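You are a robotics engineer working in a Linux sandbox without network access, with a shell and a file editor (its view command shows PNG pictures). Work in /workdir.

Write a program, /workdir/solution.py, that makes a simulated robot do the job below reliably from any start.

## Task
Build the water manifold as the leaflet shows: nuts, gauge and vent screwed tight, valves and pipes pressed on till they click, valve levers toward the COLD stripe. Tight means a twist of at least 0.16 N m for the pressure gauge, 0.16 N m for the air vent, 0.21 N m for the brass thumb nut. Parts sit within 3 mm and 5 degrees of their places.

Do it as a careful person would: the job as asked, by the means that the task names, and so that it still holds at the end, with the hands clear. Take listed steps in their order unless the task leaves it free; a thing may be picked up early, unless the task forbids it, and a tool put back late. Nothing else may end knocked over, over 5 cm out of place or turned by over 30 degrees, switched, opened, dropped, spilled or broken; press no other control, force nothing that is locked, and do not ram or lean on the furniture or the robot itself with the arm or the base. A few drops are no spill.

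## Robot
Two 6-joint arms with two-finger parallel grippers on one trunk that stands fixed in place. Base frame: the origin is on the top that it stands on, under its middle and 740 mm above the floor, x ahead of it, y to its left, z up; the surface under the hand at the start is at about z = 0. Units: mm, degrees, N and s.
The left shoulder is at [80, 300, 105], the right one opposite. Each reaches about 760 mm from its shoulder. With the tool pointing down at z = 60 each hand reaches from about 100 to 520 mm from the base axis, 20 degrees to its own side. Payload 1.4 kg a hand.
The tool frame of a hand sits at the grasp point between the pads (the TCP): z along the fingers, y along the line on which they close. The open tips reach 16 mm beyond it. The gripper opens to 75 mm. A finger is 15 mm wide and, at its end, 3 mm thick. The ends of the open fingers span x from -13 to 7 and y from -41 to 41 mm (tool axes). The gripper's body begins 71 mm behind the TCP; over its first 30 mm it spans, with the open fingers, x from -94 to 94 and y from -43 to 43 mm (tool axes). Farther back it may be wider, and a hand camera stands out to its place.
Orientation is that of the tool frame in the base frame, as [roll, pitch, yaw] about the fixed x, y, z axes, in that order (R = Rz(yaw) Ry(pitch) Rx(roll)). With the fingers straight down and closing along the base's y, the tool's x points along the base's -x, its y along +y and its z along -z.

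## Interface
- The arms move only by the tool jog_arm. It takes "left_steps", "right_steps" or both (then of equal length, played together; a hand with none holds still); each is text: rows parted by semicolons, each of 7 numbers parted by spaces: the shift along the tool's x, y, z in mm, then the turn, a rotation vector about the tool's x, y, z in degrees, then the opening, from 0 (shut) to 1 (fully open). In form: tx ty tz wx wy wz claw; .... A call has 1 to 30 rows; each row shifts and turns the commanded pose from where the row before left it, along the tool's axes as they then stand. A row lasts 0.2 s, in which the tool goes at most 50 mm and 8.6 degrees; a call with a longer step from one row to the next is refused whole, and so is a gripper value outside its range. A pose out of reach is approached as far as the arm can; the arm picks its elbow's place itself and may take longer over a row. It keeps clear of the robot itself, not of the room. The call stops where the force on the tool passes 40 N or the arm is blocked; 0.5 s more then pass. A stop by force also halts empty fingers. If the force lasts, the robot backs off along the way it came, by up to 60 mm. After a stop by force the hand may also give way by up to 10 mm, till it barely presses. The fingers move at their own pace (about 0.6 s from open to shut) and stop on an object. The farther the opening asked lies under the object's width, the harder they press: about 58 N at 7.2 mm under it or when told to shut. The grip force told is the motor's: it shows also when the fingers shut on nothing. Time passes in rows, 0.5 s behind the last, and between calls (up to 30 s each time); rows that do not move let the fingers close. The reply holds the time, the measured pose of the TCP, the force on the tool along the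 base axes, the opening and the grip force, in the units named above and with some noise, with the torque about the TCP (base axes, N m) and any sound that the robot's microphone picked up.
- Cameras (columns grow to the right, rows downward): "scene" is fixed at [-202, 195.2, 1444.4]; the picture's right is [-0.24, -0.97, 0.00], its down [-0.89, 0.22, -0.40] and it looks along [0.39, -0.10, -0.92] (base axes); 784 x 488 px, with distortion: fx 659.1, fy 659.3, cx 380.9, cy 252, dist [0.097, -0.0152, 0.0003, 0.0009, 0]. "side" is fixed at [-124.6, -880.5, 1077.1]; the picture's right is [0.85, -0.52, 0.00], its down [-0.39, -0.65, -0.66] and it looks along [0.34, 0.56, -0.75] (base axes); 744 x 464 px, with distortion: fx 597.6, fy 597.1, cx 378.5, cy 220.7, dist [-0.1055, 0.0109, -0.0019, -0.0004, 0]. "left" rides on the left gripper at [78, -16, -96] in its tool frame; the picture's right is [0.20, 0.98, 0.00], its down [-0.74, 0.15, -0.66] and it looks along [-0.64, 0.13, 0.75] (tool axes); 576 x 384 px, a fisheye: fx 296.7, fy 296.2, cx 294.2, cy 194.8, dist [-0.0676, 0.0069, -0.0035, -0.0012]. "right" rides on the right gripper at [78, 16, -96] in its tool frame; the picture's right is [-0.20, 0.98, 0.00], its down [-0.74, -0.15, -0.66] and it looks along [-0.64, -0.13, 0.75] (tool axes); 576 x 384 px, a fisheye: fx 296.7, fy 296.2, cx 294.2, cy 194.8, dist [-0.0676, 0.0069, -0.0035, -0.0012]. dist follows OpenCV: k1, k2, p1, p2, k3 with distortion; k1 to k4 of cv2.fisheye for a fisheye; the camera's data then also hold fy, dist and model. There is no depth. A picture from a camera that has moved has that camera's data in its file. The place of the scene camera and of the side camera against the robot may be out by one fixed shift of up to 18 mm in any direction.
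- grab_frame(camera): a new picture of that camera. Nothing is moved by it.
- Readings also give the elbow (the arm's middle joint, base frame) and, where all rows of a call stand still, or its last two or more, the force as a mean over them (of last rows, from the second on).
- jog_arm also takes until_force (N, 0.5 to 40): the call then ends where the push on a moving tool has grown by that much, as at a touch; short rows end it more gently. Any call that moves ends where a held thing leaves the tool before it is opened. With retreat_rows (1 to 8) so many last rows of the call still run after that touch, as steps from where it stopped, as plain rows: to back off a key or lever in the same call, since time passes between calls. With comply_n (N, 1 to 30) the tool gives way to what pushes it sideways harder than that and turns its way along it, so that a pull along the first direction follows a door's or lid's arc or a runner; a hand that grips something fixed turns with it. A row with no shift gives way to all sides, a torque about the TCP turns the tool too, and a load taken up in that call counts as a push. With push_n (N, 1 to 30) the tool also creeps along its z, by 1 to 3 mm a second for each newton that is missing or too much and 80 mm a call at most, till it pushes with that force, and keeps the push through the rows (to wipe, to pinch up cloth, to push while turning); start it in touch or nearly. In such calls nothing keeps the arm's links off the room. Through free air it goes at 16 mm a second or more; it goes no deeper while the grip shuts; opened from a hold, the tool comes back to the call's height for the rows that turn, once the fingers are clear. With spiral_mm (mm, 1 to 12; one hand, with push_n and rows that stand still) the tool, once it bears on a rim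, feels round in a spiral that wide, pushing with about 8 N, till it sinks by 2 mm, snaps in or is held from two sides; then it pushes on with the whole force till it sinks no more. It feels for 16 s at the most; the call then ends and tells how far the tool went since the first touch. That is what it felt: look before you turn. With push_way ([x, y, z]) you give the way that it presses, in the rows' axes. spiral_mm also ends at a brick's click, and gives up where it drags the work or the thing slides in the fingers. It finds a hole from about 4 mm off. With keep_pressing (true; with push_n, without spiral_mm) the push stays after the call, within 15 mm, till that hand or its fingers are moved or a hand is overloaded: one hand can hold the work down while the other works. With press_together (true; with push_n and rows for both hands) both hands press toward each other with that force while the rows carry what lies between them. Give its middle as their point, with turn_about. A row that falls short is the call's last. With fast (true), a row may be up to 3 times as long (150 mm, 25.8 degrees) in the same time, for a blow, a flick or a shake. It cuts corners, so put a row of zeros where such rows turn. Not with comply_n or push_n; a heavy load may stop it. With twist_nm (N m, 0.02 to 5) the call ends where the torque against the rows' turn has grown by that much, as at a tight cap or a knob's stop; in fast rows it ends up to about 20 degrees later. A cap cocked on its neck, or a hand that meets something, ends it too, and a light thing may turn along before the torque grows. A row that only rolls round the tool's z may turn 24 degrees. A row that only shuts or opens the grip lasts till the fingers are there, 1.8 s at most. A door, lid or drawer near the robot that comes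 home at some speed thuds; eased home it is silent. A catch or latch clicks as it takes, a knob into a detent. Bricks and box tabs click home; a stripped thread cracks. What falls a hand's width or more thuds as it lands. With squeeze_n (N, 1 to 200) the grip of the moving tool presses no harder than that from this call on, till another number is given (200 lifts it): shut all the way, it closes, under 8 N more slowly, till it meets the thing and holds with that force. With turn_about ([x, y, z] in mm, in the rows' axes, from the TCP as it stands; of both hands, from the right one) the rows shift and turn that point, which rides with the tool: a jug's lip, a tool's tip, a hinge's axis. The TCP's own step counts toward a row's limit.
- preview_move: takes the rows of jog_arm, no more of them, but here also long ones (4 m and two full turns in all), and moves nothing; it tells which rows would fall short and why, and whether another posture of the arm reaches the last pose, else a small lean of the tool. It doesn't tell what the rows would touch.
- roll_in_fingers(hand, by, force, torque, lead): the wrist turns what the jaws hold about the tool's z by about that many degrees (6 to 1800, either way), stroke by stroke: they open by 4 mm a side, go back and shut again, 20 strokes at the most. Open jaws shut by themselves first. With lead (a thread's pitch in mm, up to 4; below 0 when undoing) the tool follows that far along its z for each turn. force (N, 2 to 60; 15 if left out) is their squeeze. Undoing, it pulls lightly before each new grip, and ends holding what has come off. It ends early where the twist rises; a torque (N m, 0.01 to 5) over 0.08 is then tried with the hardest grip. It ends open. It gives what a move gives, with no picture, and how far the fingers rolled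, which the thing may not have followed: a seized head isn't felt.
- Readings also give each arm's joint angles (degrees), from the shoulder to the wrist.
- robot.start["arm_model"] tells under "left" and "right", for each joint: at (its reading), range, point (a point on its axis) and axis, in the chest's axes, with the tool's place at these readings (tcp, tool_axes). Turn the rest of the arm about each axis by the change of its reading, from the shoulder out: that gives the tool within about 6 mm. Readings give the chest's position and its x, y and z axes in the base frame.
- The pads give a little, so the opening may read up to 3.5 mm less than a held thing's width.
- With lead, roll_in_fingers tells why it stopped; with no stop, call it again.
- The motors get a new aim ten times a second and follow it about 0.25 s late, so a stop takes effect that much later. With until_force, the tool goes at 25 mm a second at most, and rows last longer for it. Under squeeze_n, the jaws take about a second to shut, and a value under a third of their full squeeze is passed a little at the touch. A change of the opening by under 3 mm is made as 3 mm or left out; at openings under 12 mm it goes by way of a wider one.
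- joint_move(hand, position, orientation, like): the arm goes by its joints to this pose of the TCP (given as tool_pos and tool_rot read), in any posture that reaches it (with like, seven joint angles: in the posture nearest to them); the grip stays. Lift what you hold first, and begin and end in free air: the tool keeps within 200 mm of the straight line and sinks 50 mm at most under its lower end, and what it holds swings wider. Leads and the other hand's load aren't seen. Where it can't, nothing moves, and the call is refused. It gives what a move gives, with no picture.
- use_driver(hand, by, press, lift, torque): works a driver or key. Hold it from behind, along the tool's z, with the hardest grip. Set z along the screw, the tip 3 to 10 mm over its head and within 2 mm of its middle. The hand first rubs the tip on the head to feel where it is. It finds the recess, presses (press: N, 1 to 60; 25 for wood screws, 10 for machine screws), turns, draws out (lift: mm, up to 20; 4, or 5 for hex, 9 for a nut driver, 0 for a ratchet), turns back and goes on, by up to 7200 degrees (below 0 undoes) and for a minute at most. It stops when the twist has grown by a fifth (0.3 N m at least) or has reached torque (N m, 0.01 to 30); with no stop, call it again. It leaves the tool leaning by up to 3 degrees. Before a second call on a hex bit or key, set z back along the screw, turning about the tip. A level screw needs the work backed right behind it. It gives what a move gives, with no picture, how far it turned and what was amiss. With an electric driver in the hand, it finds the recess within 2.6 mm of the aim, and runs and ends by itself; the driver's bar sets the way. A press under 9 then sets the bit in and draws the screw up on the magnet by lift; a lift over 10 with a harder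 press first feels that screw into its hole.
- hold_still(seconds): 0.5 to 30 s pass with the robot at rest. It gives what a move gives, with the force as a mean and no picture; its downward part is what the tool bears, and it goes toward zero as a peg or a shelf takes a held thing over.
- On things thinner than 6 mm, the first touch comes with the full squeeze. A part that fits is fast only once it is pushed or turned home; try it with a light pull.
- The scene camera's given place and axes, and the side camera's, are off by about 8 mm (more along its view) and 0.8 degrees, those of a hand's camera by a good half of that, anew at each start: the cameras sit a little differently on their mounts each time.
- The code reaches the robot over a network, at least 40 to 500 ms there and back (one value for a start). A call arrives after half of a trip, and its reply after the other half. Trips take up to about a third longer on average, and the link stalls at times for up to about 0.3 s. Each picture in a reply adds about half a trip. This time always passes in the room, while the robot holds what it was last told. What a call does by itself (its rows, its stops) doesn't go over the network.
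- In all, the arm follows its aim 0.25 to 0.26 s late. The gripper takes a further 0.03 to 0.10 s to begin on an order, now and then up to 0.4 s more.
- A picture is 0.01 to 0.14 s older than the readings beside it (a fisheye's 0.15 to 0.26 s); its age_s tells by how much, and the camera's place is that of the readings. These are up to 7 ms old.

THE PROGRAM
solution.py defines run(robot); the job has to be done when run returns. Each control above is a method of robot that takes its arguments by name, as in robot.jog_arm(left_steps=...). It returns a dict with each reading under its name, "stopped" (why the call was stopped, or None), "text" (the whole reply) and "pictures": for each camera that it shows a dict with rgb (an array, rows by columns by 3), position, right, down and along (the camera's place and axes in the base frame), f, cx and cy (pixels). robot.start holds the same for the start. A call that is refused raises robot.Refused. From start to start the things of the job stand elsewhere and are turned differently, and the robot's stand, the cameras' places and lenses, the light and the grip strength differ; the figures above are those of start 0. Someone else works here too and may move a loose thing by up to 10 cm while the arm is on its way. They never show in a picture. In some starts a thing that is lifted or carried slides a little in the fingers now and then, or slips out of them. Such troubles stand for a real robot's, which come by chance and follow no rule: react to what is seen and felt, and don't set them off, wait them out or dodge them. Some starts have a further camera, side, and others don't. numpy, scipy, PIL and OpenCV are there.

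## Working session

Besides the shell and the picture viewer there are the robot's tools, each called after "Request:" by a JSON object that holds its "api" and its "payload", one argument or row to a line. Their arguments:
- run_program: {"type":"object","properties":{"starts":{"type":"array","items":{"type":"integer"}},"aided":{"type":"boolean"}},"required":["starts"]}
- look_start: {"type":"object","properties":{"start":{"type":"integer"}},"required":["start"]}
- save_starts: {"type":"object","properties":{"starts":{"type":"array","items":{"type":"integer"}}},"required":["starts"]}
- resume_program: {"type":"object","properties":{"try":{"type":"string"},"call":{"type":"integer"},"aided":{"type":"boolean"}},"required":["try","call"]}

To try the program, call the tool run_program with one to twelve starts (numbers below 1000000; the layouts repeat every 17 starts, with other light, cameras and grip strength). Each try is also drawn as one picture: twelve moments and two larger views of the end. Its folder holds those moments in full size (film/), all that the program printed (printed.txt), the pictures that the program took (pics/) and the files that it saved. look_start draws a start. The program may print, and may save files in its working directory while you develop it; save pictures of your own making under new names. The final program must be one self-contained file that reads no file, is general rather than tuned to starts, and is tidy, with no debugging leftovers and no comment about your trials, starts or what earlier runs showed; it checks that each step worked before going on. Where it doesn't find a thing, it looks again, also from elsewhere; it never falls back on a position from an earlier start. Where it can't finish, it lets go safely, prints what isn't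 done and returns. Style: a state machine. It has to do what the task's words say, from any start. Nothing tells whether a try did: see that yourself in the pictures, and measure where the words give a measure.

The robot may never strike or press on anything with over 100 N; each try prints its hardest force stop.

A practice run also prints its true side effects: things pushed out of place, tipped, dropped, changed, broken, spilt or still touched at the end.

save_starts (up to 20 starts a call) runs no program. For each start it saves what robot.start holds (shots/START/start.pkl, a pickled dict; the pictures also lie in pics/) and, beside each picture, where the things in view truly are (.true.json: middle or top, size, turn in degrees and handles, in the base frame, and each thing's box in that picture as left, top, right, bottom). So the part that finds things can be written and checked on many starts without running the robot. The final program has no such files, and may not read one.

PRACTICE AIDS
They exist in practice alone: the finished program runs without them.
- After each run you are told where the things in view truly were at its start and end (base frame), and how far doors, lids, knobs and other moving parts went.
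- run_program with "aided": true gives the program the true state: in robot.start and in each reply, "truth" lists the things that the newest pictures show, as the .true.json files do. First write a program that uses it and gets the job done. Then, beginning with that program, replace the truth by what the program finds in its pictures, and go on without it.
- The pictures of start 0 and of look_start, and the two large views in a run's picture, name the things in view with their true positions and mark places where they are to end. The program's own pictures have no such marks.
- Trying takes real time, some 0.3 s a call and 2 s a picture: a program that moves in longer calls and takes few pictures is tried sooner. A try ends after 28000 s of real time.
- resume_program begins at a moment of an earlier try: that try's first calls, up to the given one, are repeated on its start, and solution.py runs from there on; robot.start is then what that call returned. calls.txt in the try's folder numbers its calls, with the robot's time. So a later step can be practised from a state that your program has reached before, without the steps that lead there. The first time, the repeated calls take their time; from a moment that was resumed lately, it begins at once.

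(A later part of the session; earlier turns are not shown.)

```bash
cd /workdir; ls -la src exp tools; wc -l src/*.py; cat build.py; cat src/01_geometry.py src/02_arm.py
```

```text
exp:
total 44
drwxr-xr-x  2 agent agent 4096 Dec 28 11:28 .
drwxr-xr-x 11 agent agent 4096 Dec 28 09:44 ..
-rw-r--r--  1 agent agent 3451 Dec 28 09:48 base.py
-rw-r--r--  1 agent agent 1514 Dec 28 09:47 closeups.py
-rw-r--r--  1 agent agent 2702 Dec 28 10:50 e1.py
-rw-r--r--  1 agent agent 6636 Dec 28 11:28 e2.py
-rw-r--r--  1 agent agent 1586 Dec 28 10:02 fric.py
-rw-r--r--  1 agent agent 8644 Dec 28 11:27 lab.py

src:
total 100
drwxr-xr-x  2 agent agent  4096 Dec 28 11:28 .
drwxr-xr-x 11 agent agent  4096 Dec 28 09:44 ..
-rw-r--r--  1 agent agent  3364 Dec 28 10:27 01_geometry.py
-rw-r--r--  1 agent agent  5103 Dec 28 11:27 02_arm.py
-rw-r--r--  1 agent agent 15994 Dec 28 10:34 03_vision.py
-rw-r--r--  1 agent agent 11395 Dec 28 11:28 04_parts.py
-rw-r--r--  1 agent agent  7433 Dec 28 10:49 05_terrain.py
-rw-r--r--  1 agent agent 12416 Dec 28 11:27 06_hand.py
-rw-r--r--  1 agent agent  6350 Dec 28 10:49 07_recognition.py
-rw-r--r--  1 agent agent  3515 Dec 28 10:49 08_bench.py
-rw-r--r--  1 agent agent  6664 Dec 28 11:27 09_planning.py
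-rw-r--r--  1 agent agent  6915 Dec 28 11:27 10_skills.py

tools:
total 1052
drwxr-xr-x  2 agent agent   4096 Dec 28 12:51 .
drwxr-xr-x 11 agent agent   4096 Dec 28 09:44 ..
-rw-r--r--  1 agent agent  79149 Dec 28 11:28 S.py
-rw-r--r--  1 agent agent   3274 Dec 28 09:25 ard.py
-rw-r--r--  1 agent agent   2731 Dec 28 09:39 ard2.py
-rw-r--r--  1 agent agent   2071 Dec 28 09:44 calfit.py
-rw-r--r--  1 agent agent    588 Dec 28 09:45 calfit2.py
-rw-r--r--  1 agent agent   2101 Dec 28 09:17 common.py
-rw-r--r--  1 agent agent   2000 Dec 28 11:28 fake.py
-rw-r--r--  1 agent agent   5287 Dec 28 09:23 finger.pkl
-rw-r--r--  1 agent agent   2214 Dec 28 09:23 finger.py
-rw-r--r--  1 agent agent   3772 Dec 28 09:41 parts.py
-rw-r--r--  1 agent agent   3462 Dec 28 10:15 parts2.py
-rw-r--r--  1 agent agent   2772 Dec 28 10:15 parts3.py
-rw-r--r--  1 agent agent   1290 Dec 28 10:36 plan.py
-rw-r--r--  1 agent agent   2339 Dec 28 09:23 plate.py
-rw-r--r--  1 agent agent  35856 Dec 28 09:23 plate0.pkl
-rw-r--r--  1 agent agent 328850 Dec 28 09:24 plate1.pkl
-rw-r--r--  1 agent agent   1185 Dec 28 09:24 plate2.py
-rw-r--r--  1 agent agent 485845 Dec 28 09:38 plate3.pkl
-rw-r--r--  1 agent agent   1321 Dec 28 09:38 plate3.py
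-rw-r--r--  1 agent agent   1204 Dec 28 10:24 reach.py
-rw-r--r--  1 agent agent   2362 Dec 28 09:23 shape.py
-rw-r--r--  1 agent agent    890 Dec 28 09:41 stiff.py
-rw-r--r--  1 agent agent    591 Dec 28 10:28 t1.py
-rw-r--r--  1 agent agent    924 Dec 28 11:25 t10.py
-rw-r--r--  1 agent agent   1743 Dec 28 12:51 t11.py
-rw-r--r--  1 agent agent    483 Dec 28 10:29 t2.py
-rw-r--r--  1 agent agent   1638 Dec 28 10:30 t3.py
-rw-r--r--  1 agent agent    541 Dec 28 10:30 t4.py
-rw-r--r--  1 agent agent   1266 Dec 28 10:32 t5.py
-rw-r--r--  1 agent agent    537 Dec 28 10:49 t6.py
-rw-r--r--  1 agent agent   1014 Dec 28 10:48 t7.py
-rw-r--r--  1 agent agent    319 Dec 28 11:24 t8.py
-rw-r--r--  1 agent agent    588 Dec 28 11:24 t9.py
-rw-r--r--  1 agent agent   2380 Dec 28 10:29 tr.py
-rw-r--r--  1 agent agent   1091 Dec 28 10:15 tri.py
  117 src/01_geometry.py
  117 src/02_arm.py
  335 src/03_vision.py
  204 src/04_parts.py
  170 src/05_terrain.py
  262 src/06_hand.py
  121 src/07_recognition.py
   83 src/08_bench.py
  127 src/09_planning.py
  147 src/10_skills.py
 1683 total
import glob,sys
def build(extra=(),out='/workdir/solution.py'):
    s=''.join(open(f).read() for f in sorted(glob.glob('/workdir/src/[0-9]*.py'))+list(extra))
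    open(out,'w').write(s)
if __name__=='__main__':
    build(out='/workdir/tools/S.py')
    if len(sys.argv)>1: build([] if sys.argv[1]=='final' else ['/workdir/exp/'+a+'.py' for a in sys.argv[1:]])
"""Builds the water manifold of the leaflet with two arms and their hand cameras.

Lengths are in mm and angles in degrees. A pose is a 4 x 4 matrix. World poses refer to the
table top; "read" poses are those that the robot reports and takes, which are a little off.
"""
import functools
import itertools
from dataclasses import dataclass, field

import cv2
import numpy as np
from scipy.spatial import ConvexHull
from scipy.spatial.transform import Rotation

cv2.setNumThreads(1)


# ---------------------------------------------------------------------------------- geometry

UP = np.array([0.0, 0.0, 1.0])


def norm(v):
    return np.linalg.norm(v, axis=-1)


def unit(v):
    v = np.asarray(v, float)
    return v / (norm(v)[..., None] + 1e-12)


def wrap(angle):
    return (angle + 180.0) % 360.0 - 180.0


def shift(x=0.0, y=0.0, z=0.0):
    T = np.zeros(np.broadcast(x, y, z).shape + (4, 4)) + np.eye(4)
    T[..., 0, 3], T[..., 1, 3], T[..., 2, 3] = x, y, z
    return T


def turn(axis, angle):
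    """The pose turned about the x, y or z axis; an array of angles gives an array of poses."""
    i, j = {"x": (1, 2), "y": (2, 0), "z": (0, 1)}[axis]
    a = np.radians(angle)
    T = np.zeros(np.shape(a) + (4, 4)) + np.eye(4)
    T[..., i, i] = T[..., j, j] = np.cos(a)
    T[..., j, i] = np.sin(a)
    T[..., i, j] = -T[..., j, i]
    return T


def twist(x):
    """The pose of a shift x[:3] and a rotation vector x[3:]."""
    T = shift(*x[:3])
    T[:3, :3] = cv2.Rodrigues(np.radians(np.asarray(x[3:], float)))[0]
    return T


def untwist(T):
    return np.r_[T[:3, 3], Rotation.from_matrix(T[:3, :3]).as_rotvec(degrees=True)]


def inv(T):
    out = np.zeros_like(T) + np.eye(4)
    out[..., :3, :3] = np.swapaxes(T[..., :3, :3], -1, -2)
    out[..., :3, 3:] = -out[..., :3, :3] @ T[..., :3, 3:]
    return out


def apply(T, points):
    """Points carried by a pose, or an array of points carried by each of many poses."""
    moved = np.asarray(points, float) @ np.swapaxes(T[..., :3, :3], -1, -2)
    return moved + (T[:3, 3] if T.ndim == 2 else T[..., None, :3, 3])


def gap(A, B):
    """Distance and angle between two poses."""
    d = untwist(inv(A) @ B)
    return norm(d[:3]), norm(d[3:])


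def angle_between(a, b):
    return np.degrees(np.arccos(np.clip((unit(a) * unit(b)).sum(-1), -1.0, 1.0)))


def heading(v):
    return np.degrees(np.arctan2(v[..., 1], v[..., 0]))


def turned_about(point, rotvec):
    """The world motion that turns things about a point."""
    return shift(*point) @ twist(np.r_[0, 0, 0, rotvec]) @ shift(*-np.asarray(point))


def swing(a, b):
    """The shortest rotation vector that takes direction a to direction b."""
    return unit(np.cross(a, b)) * angle_between(a, b)


def grid(*axes):
    return np.array(list(itertools.product(*axes)), float)


def ring(radius, z, count, centre=(0.0, 0.0), phase=0.0):
    a = np.radians(phase + np.arange(count) * 360.0 / count)
    return np.c_[centre[0] + radius * np.cos(a), centre[1] + radius * np.sin(a), np.full(count, z)]


def thinned(points, spacing):
    """Some of the points, no two closer than the spacing, the outermost first."""
    points = points[np.argsort(-norm(points - points.mean(0)))]
    kept = []
    while len(points):
        kept.append(points[0])
        points = points[norm(points - points[0]) > spacing]
    return np.array(kept)


# -------------------------------------------------------------------------------- kinematics

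SIDE = {"left": 1, "right": -1}
LIMITS = np.array([[-148, 173], [-88, 118], [2, 175], [-88, 88], [2, 178], [-118, 118]], float)
UPPER_ARM, FOREARM, FOREARM_BEND = 264.0, np.hypot(245, 60), np.degrees(np.arctan2(60, 245))
WRIST_LINK = 73.9
TOOL = np.array([44.0, 0.0, 166.3])
HOME = np.array([0.0, 25.0, 75.0, 81.0, 90.0, 0.0])
LINK_MASSES = ((1, 1.3, (0, 0, 130)), (2, 1.0, (-50, 0, 130)), (3, 0.45, (0, 0, 50)),
               (4, 0.4, (0, 0, 20)), (5, 0.75, (5, 0, 75)))


def shoulder(side):
    return np.array([60.0, 300.0 * side, 105.0])


def link_frames(side, q):
    """The poses of the six links and of the tool."""
    q = np.moveaxis(np.asarray(q, float), -1, 0)
    steps = (shift(*shoulder(side)) @ turn("z", -side * q[0]),
             shift(20) @ turn("y", q[1]),
             shift(z=UPPER_ARM) @ turn("y", q[2]),
             shift(-60, 0, 245) @ turn("y", q[3]),
             shift(z=WRIST_LINK) @ turn("x", -side * (q[4] - 90)),
             turn("z", -side * q[5]),
             shift(*TOOL))
    return list(itertools.accumulate(steps, np.matmul))


def forward(side, q):
    return link_frames(side, q)[-1]


def inverse(side, T):
    """The joint angles for tool poses; NaN where they are out of reach."""
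    wrist = T[..., :3, 3] - T[..., :3, :3] @ TOOL - shoulder(side)
    azimuth = heading(wrist)
    R = turn("z", -azimuth) @ T
    lean = -np.degrees(np.arcsin(np.clip(R[..., 1, 2], -1, 1)))
    pitch = np.arctan2(R[..., 0, 2], R[..., 2, 2]) % (2 * np.pi)
    roll = heading((turn("x", -lean) @ turn("y", -np.degrees(pitch)) @ R)[..., 0])
    r = norm(wrist[..., :2]) - 20 - WRIST_LINK * np.sin(pitch)
    h = wrist[..., 2] - WRIST_LINK * np.cos(pitch)
    cosine = (r * r + h * h - UPPER_ARM ** 2 - FOREARM ** 2) / (2 * UPPER_ARM * FOREARM)
    bend = np.arccos(np.where(np.abs(cosine) <= 1, cosine, np.nan))
    q2 = np.degrees(np.arctan2(r, h)
                    - np.arctan2(FOREARM * np.sin(bend), UPPER_ARM + FOREARM * np.cos(bend)))
    q3 = np.degrees(bend) + FOREARM_BEND
    return np.stack([-side * azimuth, q2, q3, np.degrees(pitch) - q2 - q3,
                     90 - side * lean, -side * roll], -1)


def margin(q):
    """How far the joints are from their nearest limit."""
    return np.nan_to_num(np.minimum(q - LIMITS[:, 0], LIMITS[:, 1] - q).min(-1), nan=-99.0)


def joint_axes(side, frames):
    signs = (-side, 1, 1, 1, -side, -side)
    return np.array([s * F[:3, k] for F, k, s in zip(frames, (2, 1, 1, 1, 0, 2), signs)])


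def jacobian(side, q, point):
    """For each joint, how a point of the tool moves (m) and turns when that joint turns by 1 rad."""
    frames = link_frames(side, q)
    axes, pivots = joint_axes(side, frames), np.array([F[:3, 3] for F in frames[:6]])
    return np.c_[np.cross(axes, (apply(frames[6], point) - pivots) / 1000), axes]


def gravity_torque(side, q):
    frames = link_frames(side, q)
    axes, pivots = joint_axes(side, frames), np.array([F[:3, 3] for F in frames[:6]])
    torque = np.zeros(6)
    for link, mass, centre in LINK_MASSES:
        arm = (apply(frames[link], centre) - pivots)[:link + 1] / 1000
        torque[:link + 1] += 9.81 * mass * (arm[:, 1] * -axes[:link + 1, 0]
                                            + arm[:, 0] * axes[:link + 1, 1])
    return torque


class Arm:
    """An arm as it truly is: its joints' zeros, its stand and its tool's length are a little off."""

    USUAL = np.array([-0.15, 0.25, -0.2, 0, -0.2, 0.15, 0, 0.8, 1.8, 0, -0.65, -1.4])
    SPREAD = np.array([0.35, 0.6, 0.45, 2.3, 0.8, 1.8, 1.5, 1.2, 1.5, 0.4, 0.55, 0.7])
    FLEX = np.array([0, 0.02, 0.13, 0, 0, 0])
    PLAY = np.array([0.13, 0, 0, 0.14, 0.14, 0.14])

    def __init__(self, side, errors=USUAL):
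        self.side, self.tip = side, shift(z=errors[11])
        self.zeros = errors[:6] + self.sag(HOME, 0.0)
        tilt = turned_about(shoulder(side), np.r_[errors[9:11], 0])
        astray = tilt @ forward(side, HOME + self.zeros) @ self.tip - forward(side, HOME)
        self.stand = shift(*(errors[6:9] * [1, side, 1] - astray[:3, 3])) @ tilt
        self.offsets = errors[:6]

    def sag(self, q, slack):
        """How far the links lie from their motors; slack is the first joint's, from -1 to 1."""
        torque = gravity_torque(self.side, q)
        return self.FLEX * torque + self.PLAY * np.r_[slack, np.tanh(torque[1:] / 0.1)]

    def frames(self, q):
        """World poses of the links and the tool for many joint readings, good for planning."""
        return [self.stand @ F for F in link_frames(self.side, q + self.zeros)]

    def solve(self, T):
        """Joint readings for many world poses of the tool, good for planning."""
        return inverse(self.side, inv(self.stand) @ T @ inv(self.tip)) - self.zeros

    def tool(self, q, slack=0.0):
        return self.stand @ forward(self.side, q + self.offsets + self.sag(q, slack)) @ self.tip

    def exact(self, T, slack=0.0):
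        q = self.solve(T)
        return q + self.zeros - self.offsets - self.sag(q, slack)
```

```bash
cd /workdir; cat src/03_vision.py src/04_parts.py
```

```text
# ------------------------------------------------------------------------------------ vision

WOOD, GREY, BLACK, RED, BLUE, BRASS, COPPER = range(7)


def sigmoid(x):
    return 1 / (1 + np.exp(np.clip(-x, -30, 30)))


def wood_tone(pictures):
    """The table's tint and brightness, against which all colours are judged."""
    small = [cv2.GaussianBlur(rgb, (0, 0), 1.5)[::4, ::4].reshape(-1, 3) for rgb in pictures]
    r, g, b = np.log(np.vstack(small).astype(np.float32) + 4).T
    warmth = 0.5 * (r - g) - 0.86 * (b - g)
    wood = (g > 3.9) & (warmth > 0.17) & (warmth < 0.55) & (r - g < 0.35)
    return np.median(np.c_[r - g, b - g, g][wood if wood.any() else slice(None)], 0)


def classify(rgb, tone):
    """For each pixel, how likely each of the seven colours is."""
    r, g, b = np.moveaxis(np.log(cv2.GaussianBlur(rgb.astype(np.float32), (0, 0), 0.6) + 4), -1, 0)
    u, v, light = r - g - tone[0], b - g - tone[1], g - tone[2]
    cool, hue = -0.5 * u + 0.86 * v, np.degrees(np.arctan2(-v, u))
    warm = sigmoid((np.maximum(np.maximum(u, -v), 0.75 * (u - v)) - 0.25) / 0.04)
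    red, brass = sigmoid((26 - hue) / 4), sigmoid((hue - 63) / 3)
    blue = (1 - warm) * sigmoid((cool - 0.52) / 0.06)
    dark = sigmoid((-0.5 - light) / 0.1)
    rest = 1 - warm - blue
    neutral = rest * sigmoid((cool - 0.1 + 0.05 * dark) / 0.025)
    return np.stack([rest - neutral, neutral * (1 - dark), neutral * dark, warm * red, blue,
                     warm * brass, warm * (1 - red) * (1 - brass)], -1)


def sample(image, uv):
    """Bilinear values of an image at a two-dimensional array of pixel places."""
    uv = uv.astype(np.float32)
    return cv2.remap(image, uv[..., 0], uv[..., 1], cv2.INTER_LINEAR,
                     borderMode=cv2.BORDER_REPLICATE)


def given_pose(picture):
    u, _, v = np.linalg.svd(np.array([picture[k] for k in ("right", "down", "along")]).T)
    T = shift(*picture["position"])
    T[:3, :3] = u @ v
    return T


class View:
    """A picture with its lens, its pose and the bodies that hide things in it."""

    def __init__(self, picture, pose, tone):
        self.rgb, self.pose, self.cover = picture["rgb"], pose, []
        self.focal = np.array([picture["f"], picture.get("fy", picture["f"])])
        self.centre = np.array([picture["cx"], picture["cy"]])
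        self.fisheye = picture.get("model") == "fisheye"
        self.dist = np.array(picture.get("dist", [0] * 5), float)
        self.set_colours(classify(self.rgb, tone))

    def set_colours(self, chances):
        self.chances = (255 * chances + 0.5).clip(0, 255).astype(np.uint8)
        self.layers = [np.ascontiguousarray(c) for c in np.split(self.chances, [4], -1)]

    @property
    def eye(self):
        return self.pose[:3, 3]

    def pixel(self, X):
        """Pixel places of points in the camera's frame."""
        x, y, z, k = X[..., 0], X[..., 1], X[..., 2], self.dist
        if self.fisheye:
            r = np.hypot(x, y) + 1e-9
            t = np.arctan2(r, z)
            s = np.minimum(t * t, 2.0)
            gain = t * (1 + s * (k[0] + s * (k[1] + s * (k[2] + s * k[3])))) / r
            return np.stack([x * gain, y * gain], -1) * self.focal + self.centre
        x, y = x / np.maximum(z, 1e-3), y / np.maximum(z, 1e-3)
        s = np.minimum(x * x + y * y, 2.0)
        gain = 1 + s * (k[0] + s * (k[1] + s * k[4]))
        return np.stack([x * gain + 2 * k[2] * x * y + k[3] * (s + 2 * x * x),
                         y * gain + 2 * k[3] * x * y + k[2] * (s + 2 * y * y)],
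                        -1) * self.focal + self.centre

    def project(self, points):
        return self.pixel(apply(inv(self.pose), points))

    def rays(self, uv):
        """World directions through pixel places."""
        m, k = (np.asarray(uv, float) - self.centre) / self.focal, self.dist
        if self.fisheye:
            t = d = norm(m)[..., None] + 1e-9
            for _ in range(8):
                s = np.minimum(t * t, 2.0)
                t = d / (1 + s * (k[0] + s * (k[1] + s * (k[2] + s * k[3]))))
            X = np.concatenate([m / d * np.sin(t), np.cos(t)], -1)
        else:
            X = np.concatenate([m, np.ones_like(m[..., :1])], -1)
            for _ in range(12):
                X[..., :2] += (uv - self.pixel(X)) / self.focal
        return unit(X) @ self.pose[:3, :3].T

    def on_level(self, uv, z):
        d = self.rays(uv)
        return self.eye + d * ((z - self.eye[2]) / np.minimum(d[..., 2], -0.02))[..., None]

    def inside(self, uv, pad=3):
        height, width = self.rgb.shape[:2]
        ok = ((uv > pad) & (uv < np.array([width, height]) - 1 - pad)).all(-1)
        return ok & (norm(uv - self.centre) < 281 - pad) if self.fisheye else ok

    def colours(self, uv):
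        return np.concatenate([sample(layer, uv) for layer in self.layers], -1) / np.float32(255)

    def mask(self, bodies, grow=0):
        """The pixels that some bodies cover."""
        out = np.zeros(self.rgb.shape[:2], np.uint8)
        for solids, T in bodies:
            seen = inv(self.pose) @ T
            for solid in solids:
                for piece in solid.pieces:
                    X = apply(seen, piece)
                    X = X[X[:, 2] > 0.1 * norm(X)]
                    if len(X) > 2:
                        corners = cv2.convexHull(self.pixel(X).round().astype(np.int32))
                        cv2.fillConvexPoly(out, corners, 1)
        return cv2.dilate(out, np.ones((2 * grow + 1,) * 2, np.uint8)) > 0

    def edges(self, uv, outline, reach):
        """How far along its normal each outline point's edge lies, and how clear that edge is."""
        normal, rows = outline.normal, np.arange(len(uv))
        stride, width = max(1.0, reach / 10), 3
        half = int(np.ceil(reach / stride))
        along = (np.arange(-half - width, half + width) + 0.5) * stride
        chance = self.colours(uv[:, None] + normal[:, None] * along[:, None])
        inner = chance[rows, :, outline.inner]
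        outer = np.where(outline.outer[:, None] < 0, 1 - inner,
                         0.7 * chance[rows, :, outline.outer] + 0.3 * (1 - inner))
        total = np.pad(np.cumsum(inner - outer, 1), ((0, 0), (1, 0)))
        step = (2 * total[:, width:-width] - total[:, :-2 * width] - total[:, 2 * width:]) / (2 * width)
        offsets = np.arange(-half, half + 1) * stride
        best = np.argmax(step * np.exp(-0.5 * (offsets / reach) ** 2), 1)
        offset, clarity = offsets[best], np.clip(step[rows, best], 0, 1)
        if stride > 1:
            return offset, clarity
        along = offset[:, None] + np.arange(-3.5, 3.6, 0.5)
        shade = sample(self.rgb, uv[:, None] + normal[:, None] * along[..., None]).astype(float)
        change = shade[:, -5:].mean(1) - shade[:, :5].mean(1)
        profile = (shade * unit(change)[:, None]).sum(2)
        slope = profile[:, 3:] - profile[:, :-3]
        j = 2 + np.argmax(slope[:, 2:-2], 1)
        before, peak, after = slope[rows, j - 1], slope[rows, j], slope[rows, j + 1]
        fine = np.clip(0.5 * (before - after) / np.minimum(before - 2 * peak + after, -1e-6), -1, 1)
        contrast = norm(change) ** 2
        return offset + (j + fine) * 0.5 - 2.75, clarity * contrast / (contrast + 225)


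class Solid:
    """A convex piece of one colour. Only traced pieces give edges to look for."""

    def __init__(self, points, colour, traced=True):
        hull = ConvexHull(points)
        P = self.points = hull.points
        self.colour, self.traced = colour, traced
        _, first, face = np.unique(np.round(hull.equations, 4) + 0.0, axis=0,
                                   return_index=True, return_inverse=True)
        self.planes, self.triangles = hull.equations[first], P[hull.simplices]
        self.normals = hull.equations[:, :3]
        edges = np.array([(*np.delete(hull.simplices[i], k), face[i], face[j])
                          for i, near in enumerate(hull.neighbors) for k, j in enumerate(near)
                          if face[i] < face[j]])
        self.ends, self.faces = edges[:, :2], edges[:, 2:]
        self.middle = (P.min(0) + P.max(0)) / 2
        self.radius = norm(P - self.middle).max()
        self.pieces = self.cut(40.0)

    def placed(self, T):
        return Solid(apply(T, self.points), self.colour, self.traced)

    def cut(self, length):
        """The corners of slices no longer than the given length."""
        axis = np.ptp(self.points, axis=0).argmax()
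        low, high = self.points[:, axis].min(), self.points[:, axis].max()
        count = int(np.ceil((high - low) / length))
        if count == 1:
            return [self.points]
        a, b = self.points[self.ends[:, 0]], self.points[self.ends[:, 1]]
        span = (b - a)[:, axis] + 1e-9
        pieces = []
        for start, end in itertools.pairwise(np.linspace(low, high, count + 1)):
            t = np.clip((np.array([[start], [end]]) - a[:, axis]) / span, 0, 1)
            P = (a + (b - a) * t[..., None]).reshape(-1, 3)
            P = P[(P[:, axis] > start - 1e-3) & (P[:, axis] < end + 1e-3)]
            pieces.append(np.unique(P.round(2), axis=0))
        return pieces


def box(x, y, z, colour, traced=True):
    return Solid(grid(x, y, z), colour, traced)


def drum(width, z, colour, at=np.eye(4), sides=20, phase=0.0, traced=True):
    """A cylinder along z, or a cone if two widths are given."""
    widths = np.broadcast_to(width, 2) * (1.008 if sides > 8 else 1.0)
    points = np.vstack([ring(w / 2, level, sides, phase=phase) for w, level in zip(widths, z)])
    return Solid(apply(at, points), colour, traced)


class Skin:
    """Points spread evenly over the outside of some solids, with their normals and colours."""

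    def __init__(self, solids, spacing):
        chance, found = np.random.default_rng(0), []
        for solid in solids:
            a, b, c = np.moveaxis(solid.triangles, 1, 0)
            areas = np.cumsum(norm(np.cross(b - a, c - a))) / 2 / spacing ** 2
            weight = 2.0 if solid.colour in (GREY, WOOD) and areas[-1] > 300 else 1.0
            k = np.searchsorted(areas, np.arange(0.5, areas[-1], weight ** 3))
            shares = chance.dirichlet(np.ones(3), len(k))
            P, N = (solid.triangles[k] * shares[..., None]).sum(1), solid.normals[k]
            outside = np.all([((P + 0.6 * N) @ s.planes[:, :3].T + s.planes[:, 3]).max(1) > 0
                              for s in solids], 0)
            if solid.colour != WOOD:
                found.append(np.c_[P, N, np.full((len(k), 2), (solid.colour, weight ** 3 * spacing ** 2))][outside])
        found = np.vstack(found)
        self.points, self.normals, self.areas = found[:, :3], found[:, 3:6], found[:, 7]
        self.colours = found[:, 6].astype(int)


def cast(bodies, eye, rays):
    """Depth, colour and body number of what each ray hits first."""
    depth, colour, owner = np.full(len(rays), 1e9), np.full(len(rays), -1), np.full(len(rays), -1)
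    for number, (solids, T) in enumerate(bodies):
        origin, d = (eye - T[:3, 3]) @ T[:3, :3], rays @ T[:3, :3]
        middles = np.array([s.middle for s in solids]) - origin
        spare = norm(middles) ** 2 - np.array([s.radius for s in solids]) ** 2
        near = (middles @ d.T > np.sqrt(np.maximum(spare, 0))[:, None]) | (spare < 0)[:, None]
        for k in np.flatnonzero(near.any(1)):
            planes, i = solids[k].planes, np.flatnonzero(near[k])
            slope = planes[:, :3] @ d[i].T
            t = -(planes[:, :3] @ origin + planes[:, 3])[:, None] / np.where(
                np.abs(slope) < 1e-12, 1e-12, slope)
            leaving = slope > -1e-12
            enter, leave = np.where(leaving, -1e9, t).max(0), np.where(leaving, t, 1e9).min(0)
            hit = (enter < leave) & (enter > 0) & (enter < depth[i])
            depth[i[hit]], colour[i[hit]], owner[i[hit]] = enter[hit], solids[k].colour, number
    return depth, colour, owner


@dataclass
class Outline:
    """Points of a body where two colours meet in a view, with their normals in the picture."""
    points: np.ndarray
    normal: np.ndarray
    inner: np.ndarray
    outer: np.ndarray


def trace(view, solids, T, others, spacing):
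    seen = inv(view.pose) @ T
    eye = inv(seen)[:3, 3]
    ends, owner = [], []
    for k, solid in enumerate(solids):
        if solid.traced:
            front = (solid.planes[:, :3] @ eye + solid.planes[:, 3] > 0)[solid.faces]
            ends.append(solid.points[solid.ends[front[:, 0] != front[:, 1]]])
            owner += [k] * len(ends[-1])
    a, b = np.moveaxis(np.vstack(ends), 1, 0)
    counts = np.radians(angle_between(a - eye, b - eye)) * view.focal[0] / spacing
    starts = np.r_[0, np.cumsum(counts)]
    marks = np.arange(0.5, starts[-1])
    edge = np.searchsorted(starts, marks) - 1
    P = a[edge] + (b - a)[edge] * ((marks - starts[edge]) / counts[edge])[:, None]
    X = apply(seen, P)
    uv = view.pixel(X)
    ok = view.inside(uv) & (X[:, 2] > 5)
    P, uv, depth, along, owner = P[ok], uv[ok], norm(X[ok]), (b - a)[edge[ok]], np.array(owner, int)[edge[ok]]
    out = unit(np.cross(P - eye, along))
    out *= np.sign(((P - np.array([s.middle for s in solids])[owner]) * out).sum(1))[:, None]
    normal = unit((view.pixel(apply(seen, P + along * 1e-3)) - uv)[:, ::-1] * [1, -1])
    normal *= np.sign(((view.pixel(apply(seen, P + out * 0.1)) - uv) * normal).sum(1))[:, None]
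    pixel_size = (depth / view.focal[0])[:, None]
    rays = unit(np.vstack([P + out * pixel_size * k - eye for k in (-0.15, -1.6, 0.9, 2.2)]))
    hits = cast([(solids, T), *view.cover, *others], view.eye, rays @ T[:3, :3].T)
    far, colour, body = (h.reshape(4, -1) for h in hits)
    inner = np.array([s.colour for s in solids])[owner]
    ok = ((body[0] == 0) & (far[0] > depth - 4) & (colour[0] == inner) & (colour[1] == inner)
          & (colour[2] != inner) & (colour[3] == colour[2]))
    return Outline(P[ok], normal[ok], inner[ok], colour[2][ok])


def outline_slopes(view, T, outline):
    """Pixel places of an outline, and how its points move along their normals with the pose."""
    seen = inv(view.pose) @ T
    X = apply(seen, outline.points)
    uv = view.pixel(X)
    G = np.stack([((view.pixel(X + 0.01 * seen[:3, k]) - uv) * outline.normal).sum(1) * 100
                  for k in range(3)], 1)
    return uv, np.c_[G, np.radians(np.cross(outline.points, G))]


@dataclass
class Fit:
    """A fitted pose, what the picture tells about it, and the share of edges that were found."""
    pose: np.ndarray
    information: np.ndarray
    score: float = 0.0
    count: int = 0


def belief(T, place, angle, axes=np.eye(4)):
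    """The information matrix of spreads that are given along the axes of another pose."""
    R = np.kron(np.eye(2), axes[:3, :3].T @ T[:3, :3])
    spreads = np.r_[np.broadcast_to(place, 3), np.broadcast_to(angle, 3)]
    return R.T @ np.diag(spreads ** -2.0) @ R


def fit(view, solids, T, prior, others=(), reaches=(8, 4, 2), anchor=None):
    """Moves a body from pose T until its outline lies on the picture's edges."""
    anchor = T if anchor is None else anchor
    for reach in reaches:
        outline = trace(view, solids, T, others, 4.5 if reach > 5 else 3.0)
        if len(outline.points) < 8:
            return Fit(T, np.zeros((6, 6)))
        for _ in range(2):
            uv, J = outline_slopes(view, T, outline)
            offset, clarity = view.edges(uv, outline, reach)
            clarity, x, away = clarity * (clarity > 0.15), np.zeros(6), untwist(inv(anchor) @ T)
            for scale in reach * np.array([0.6, 0.4, 0.25, 0.25]):
                weight = clarity / ((1 + ((offset - J @ x) / scale) ** 2) * max(1.0, scale)) ** 2
                information = (J.T * weight) @ J
                x = np.linalg.solve(information + prior, J.T @ (weight * offset) - prior @ away)
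            T = T @ twist(x)
    found = np.minimum(2 * clarity, 1) * np.exp(-0.5 * ((offset - J @ x) / 0.9) ** 2)
    return Fit(T, information, float(found.mean()), len(found))


# ------------------------------------------------------------------------------------- parts

ALONG_X, ALONG_Y = turn("y", 90), turn("x", -90)
SADDLE_X, BAR_Y, SADDLE_FLOOR, STUD_TOP = 128.0, 37.5, 16.0, 67.0
STUB_XS, NIPPLE_X = (-84.0, -28.0, 28.0), 84.0
FINGER_SECTIONS = ((16, 5.0, 5.8, -4.0, 0.0, 2.8), (12.5, 8.5, 5.6, -9.6, 0.2, 3.8),
                   (-8.4, 10.3, 5.4, -27.7, 0.8, 7.5), (-21.2, 6.0, 5.6, -39.7, 1.8, 12.3),
                   (-48, 6.1, 5.5, -63.9, 3.5, 23.8), (-62, 8.0, 7.5, -70.0, 3.5, 45.0))


def finger_corners(opening, s):
    """The four corners of each section of one finger, in the tool's frame."""
    return np.array([[(front, s * (opening / 2 + inner), z), (edge, s * (opening / 2 + outer), z),
                      (back, s * (opening / 2 + inner + 2), z), (back, s * (opening / 2 + inner), z)]
                     for z, front, edge, back, inner, outer in FINGER_SECTIONS])


@functools.cache
def gripper_solids(opening):
    solids = [box((-94, 2), (-48, 48), (-100, -60), BLACK, traced=False)]
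    for s in (-1, 1):
        solids += [Solid(np.vstack(pair), BLACK, traced=k < 4)
                   for k, pair in enumerate(itertools.pairwise(finger_corners(opening, s)))]
    return solids


ARM_SOLIDS = [[box(*spans, BLACK, traced=False)] for spans in (
    ((-45, 65), (-45, 45), (-100, 45)), ((-45, 45), (-48, 48), (-45, 305)), ((-100, 40), (-45, 45), (-40, 285)),
    ((-45, 45), (-50, 50), (-40, 110)), ((-100, 5), (-50, 50), (-190, -50)), ((0, 100), (-40, 40), (-125, -85)))]
STAND = [drum(125, (0, 40), BLACK, shift(-5), 12, traced=False),
         *(box((5, 105), (s * 185, s * 415), (0, 20), BLACK, traced=False) for s in (-1, 1))]


def arm_bodies(side, q):
    """Rough boxes round the links of an arm, to know what it hides in a picture."""
    frames = link_frames(side, q)
    return list(zip([*ARM_SOLIDS, gripper_solids(75)], frames[:4] + 3 * frames[6:]))


def grips(point, spins, tilts, width, depth=6.0, cost=0.0, frame=np.eye(4)):
    """Grips round a point of a part, from above its z axis or tilted about the closing line.

    The point lies between the pads by the given depth beyond the TCP; with no depth, the lowest
    corner of the fingertips is level with it.
    """
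    spin, tilt = grid(spins, tilts).T
    poses = shift(*point) @ frame @ turn("z", spin) @ turn("y", 180 - tilt) @ shift(1.0, 0.0, -(depth or 12))
    if depth is None:
        poses[:, 2, 3] += point[2] - apply(poses, finger_corners(width, 1).reshape(-1, 3))[..., 2].min(1)
    return [(T, width, cost) for T in poses]


class Kind:
    """A sort of part: its shape, the ways it can lie and be gripped, and the turns that don't matter.

    A rest is its pose when it lies at the table's origin. Marks are the places of its colours by
    which it is first noticed.
    """

    def __init__(self, name, solids, rests, marks, holds=(), spins=1, flip=None, yaw_step=15, leans=(), weight=0.9):
        self.name, self.solids, self.marks, self.weight = name, solids, marks, weight
        self.rests, self.plain_rests = [*rests, *leans], len(rests)
        self.round, self.yaw_step = spins > 2, yaw_step
        self.stops_lying = any(word in name for word in ('gauge','vent','valve'))
        corners = np.vstack([solid.points for solid in solids])
        self.middle = (corners.min(0) + corners.max(0)) / 2
        self.radius = norm(corners - self.middle).max()
        self.symmetries = turn("z", np.arange(spins) * 360 / spins)
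        if flip is not None:
            over = turned_about(self.middle * UP, 180 * np.array(flip))
            self.symmetries = np.concatenate([self.symmetries, self.symmetries @ over])
        self.grips, self.widths, self.grip_costs = (np.array([hold[k] for hold in holds]) for k in range(3))
        self.skin = Skin(solids, np.clip(self.radius / 11, 2.2, 5.0))
        self.hull = thinned(np.vstack([corners, self.skin.points]), 9.0)

    def resting(self, T):
        """The plain rest on the table that is nearest to a pose, and whether it is close to it."""
        if self.round and abs(T[2, 2]) < 0.97:
            T = T @ turn("z", heading(T[2, :2]) + 180)
        poses, rests = T @ self.symmetries, np.array(self.rests[:self.plain_rests])
        leans = angle_between(poses[:, None, 2, :3], rests[:, 2, :3]) + 1e-6 * np.arange(len(poses))[:, None]
        i, j = np.unravel_index(leans.argmin(), leans.shape)
        middle = apply(poses[i], self.middle)
        level = turned_about(middle, swing(poses[i, :3, :3] @ rests[j, 2, :3], UP)) @ poses[i]
        drop = middle[2] - apply(rests[j], self.middle)[2]
        if leans[i, j] < 7 and abs(drop) < 3.5:
            return shift(z=-drop) @ level, True
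        return poses[i], False


def lying(height, middle, roll=0.0):
    """The rest of a part whose z axis lies level, along the table's x."""
    return shift(z=height) @ turn("x", roll) @ ALONG_X @ shift(z=-middle)


def plate_kind():
    """The plate's x runs toward the inlets and its y toward the HOT stripe."""
    solids = [box((-169.5, 169.5), (-77.8, 77.8), (5, 6), GREY),
              box((-95, 95), (59.1, 75), (6, 6.3), RED),
              box((-95, 95), (-75, -59.1), (6, 6.3), BLUE)]
    for x in (-SADDLE_X, SADDLE_X):
        def prism(section):
            return Solid([(x + dx, y, z) for dx in (-10.9, 10.9) for y, z in section], BLACK)

        block = (23.6, SADDLE_FLOOR), (23.6, 36), (19.6, 40)
        post = (51.4, SADDLE_FLOOR), (51.4, 36), (55.5, 40), (61.8, 40), (61.8, SADDLE_FLOOR)
        solids += [box((x - 10.9, x + 10.9), (-61.8, 61.8), (6, SADDLE_FLOOR), BLACK),
                   prism([(s * y, z) for s in (-1, 1) for y, z in block]),
                   drum(8, (40, STUD_TOP), GREY, shift(x))]
        for s in (-1, 1):
            solids.append(prism([(s * y, z) for y, z in post]))
            solids += [box((x + k * 12, x + k * 15.8), (s * 56.3, s * 61.8), (30, 49.7), BLACK)
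                       for k in (-1, 1)]
    return Kind("plate", solids, [np.eye(4)], [(RED, (x, 67, 6)) for x in (-50, -25, 0, 25, 50)], yaw_step=4)


def bar_kind(colour):
    axis = shift(z=15.2) @ ALONG_X
    solids = [box((-145.3, 145.3), (-12.4, 12.4), (2.6, 27.3), WOOD, traced=False),
              box((-145.3, 145.3), (-12.4, 12.4), (27.3, 27.8), GREY),
              drum(24.3, (-153.9, -145.3), BRASS, axis, 6), drum(24.3, (145.3, 151.2), BRASS, axis, 6),
              drum(18.2, (151.2, 172.3), COPPER, axis), drum(11.6, (34.6, 43), BRASS, shift(NIPPLE_X))]
    solids += [box((s * 104.1, s * 115.8), (-14.9, 14.9), (0, 30.3), colour) for s in (-1, 1)]
    solids += [drum(22.6, (27.8, 34.6), BRASS, shift(x), 6, 30) for x in (*STUB_XS, NIPPLE_X)]
    for x in STUB_XS:
        solids += [drum(15.7, (34.6, 52.6), COPPER, shift(x)), drum((15.7, 13), (52.6, 54), COPPER, shift(x)),
                   drum(8.4, (54, 54.2), BLACK, shift(x))]
    holds = [hold for x, cost in ((4, 0), (-22, 2), (30, 2), (-50, 6), (56, 6))
             for hold in grips((x, 0, 14), (0, 180), range(-30, 31, 10), 25, cost=cost)]
    rests = [np.eye(4), *(shift(z=15) @ turn("x", roll) @ shift(z=-15) for roll in (-90, 90))]
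    return Kind(f"{NAMES[colour]} bar", solids, rests, [(colour, (x, 0, 25)) for x in (-110, 110)],
                holds, yaw_step=3, weight=5.3)


def clamp_kind():
    solids = [box((-10.95, 10.95), (-60.8, 60.8), (0, 11.7), BLACK)]
    holds = [hold for y, cost in ((0, 0), (-18, 1), (18, 1), (-36, 4), (36, 4))
             for hold in grips((0, y, 2.5), (90,), range(-30, 31, 10), 22, None, cost)]
    rests = [np.eye(4), shift(z=11) @ ALONG_X @ shift(z=-6)]
    leans = [shift(z=61 * np.sin(np.radians(abs(lean)))) @ turn("x", lean) for lean in (-30, -14, 14, 30)]
    return Kind("clamp", solids, rests, [(BLACK, (0, 0, 6))], holds, 2, (0, 1, 0), 6, leans)


def nut_kind():
    solids = [drum(27.2, (0.1, 13.9), BRASS), drum(7.5, (-0.1, 14.1), BLACK, traced=False)]
    holds = grips((0, 0, 3.5), (0,), (-30, -20, -10, -5, 0, 5, 10, 20, 30), 28, None)
    return Kind("nut", solids, [np.eye(4), lying(14, 7)], [(BRASS, (0, 0, 7))], holds, 24, (0, 1, 0))


def gauge_kind():
    solids = [drum(21.5, (0, 14.6), BRASS), drum(39.2, (14.6, 34.6), BLACK), drum(36.3, (34.6, 34.8), GREY)]
    holds = (grips((0, 0, 26), (0,), range(-60, 61, 5), 40, depth=8)
             + grips((0, 0, 7), (0,), [s * tilt for s in (-1, 1) for tilt in range(120, 151, 5)], 22, depth=10))
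    rests = [np.eye(4), lying(20, 24), shift(z=35) @ turn("y", 180)]
    return Kind("gauge", solids, rests, [(GREY, (0, 0, 35)), (BRASS, (0, 0, 7))], holds, 24)


def vent_kind():
    solids = [drum(20.8, (0, 15.2), BRASS), drum(29.4, (15.2, 43.6), BRASS),
              drum((29.4, 26.8), (43.6, 44.8), BRASS), drum(10.2, (44.8, 54.4), RED)]
    holds = grips((0, 0, 36), (0,), range(-60, 61, 5), 30, 7) + grips((0, 0, 30), (0,), (-90, -75, 75, 90), 30)
    leans = [shift(z=19) @ turn("y", lean) @ shift(z=-28) for lean in (70, 105)]
    return Kind("vent", solids, [np.eye(4), lying(15, 28)], [(BRASS, (0, 0, 26))], holds, 24, leans=leans)


def valve_kind(colour):
    """A valve is the same at both ends; its lever lies toward its -y."""
    solids = [drum(24.4, (0.7, 55.3), BRASS), drum(25.2, (2.4, 7.2), colour), drum(25.2, (48.8, 53.6), colour),
              drum(15, (0.6, 55.4), BLACK, traced=False), drum(9.7, (-19, -12), BRASS, shift(z=28) @ ALONG_Y, 12),
              Solid([(s * x, y, 28 + k * z) for s in (-1, 1) for k in (-1, 1) for y in (-24.2, -18.9)
                     for x, z in ((6, 13), (3.3, 15.7))], colour)]
    holds = (grips((0, 0, 44), (90, 270), range(-30, 31, 10), 25, depth=4)
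             + grips((0, 0, 44), (70, 110, 250, 290), range(-30, 31, 10), 25, depth=4, cost=1)
             + grips((0, -6.2, 36), (0, 180), range(-30, 31, 10), 37.5, cost=2))
    for side in (-15, 15):
        holds += grips((0, 0, 36), (0, 180), [-60, -55, -50, -45, -40, -35, -30, 30, 35, 40, 45, 50, 55, 60, -90, 90, -75, 75], 38.5, cost=2,
                       frame=turn("z", side) @ shift(y=-6.6))
    return Kind(f"{NAMES[colour]} valve", solids, [np.eye(4), lying(12.5, 28, 15)], [(BRASS, (0, 0, 28))],
                holds, 1, (0, 1, 0))


def rack_kind():
    """The rack as it is first seen, with all its pipes."""
    pipes = [drum(15.7, (38, 87), colour, shift(*place)) for colour, place in RACK_HOLES]
    return Kind("rack", RACK_WOOD + pipes, [np.eye(4)],
                [(RED, (x, 24, 65)) for x in (-55, 0, 55)], yaw_step=5)


def pipe_kind(colour):
    holds = [hold for z in (48, 62) for hold in grips((0, 0, z), (0,), range(-60, 61, 10), 16, depth=4)]
    return Kind(f"{NAMES[colour]} pipe", [drum(15.7, (0.1, 79.9), colour)], [np.eye(4), lying(8, 40)],
                [(colour, (0, 0, 40))], holds, 24, (0, 1, 0), yaw_step=10, weight=0.1)


NAMES = {RED: "red", BLUE: "blue"}
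RACK_HOLES = [(colour, (x, y)) for colour, y in ((RED, 24), (BLUE, -24)) for x in (-55, 0, 55)]
RACK_WOOD = [box((-82, 155), (-48, 76), (0, 8), WOOD, traced=False),
             box((-81, 81), (-45, 45), (8, 38), WOOD, traced=False),
             *(drum(12, (8, 22), WOOD, shift(125, y), 8, traced=False) for y in (-16, 44))]
PLATE, RACK = plate_kind(), rack_kind()
CLAMP, NUT, GAUGE, VENT = clamp_kind(), nut_kind(), gauge_kind(), vent_kind()
BARS, VALVES, PIPES = ({colour: make(colour) for colour in NAMES} for make in (bar_kind, valve_kind, pipe_kind))
```

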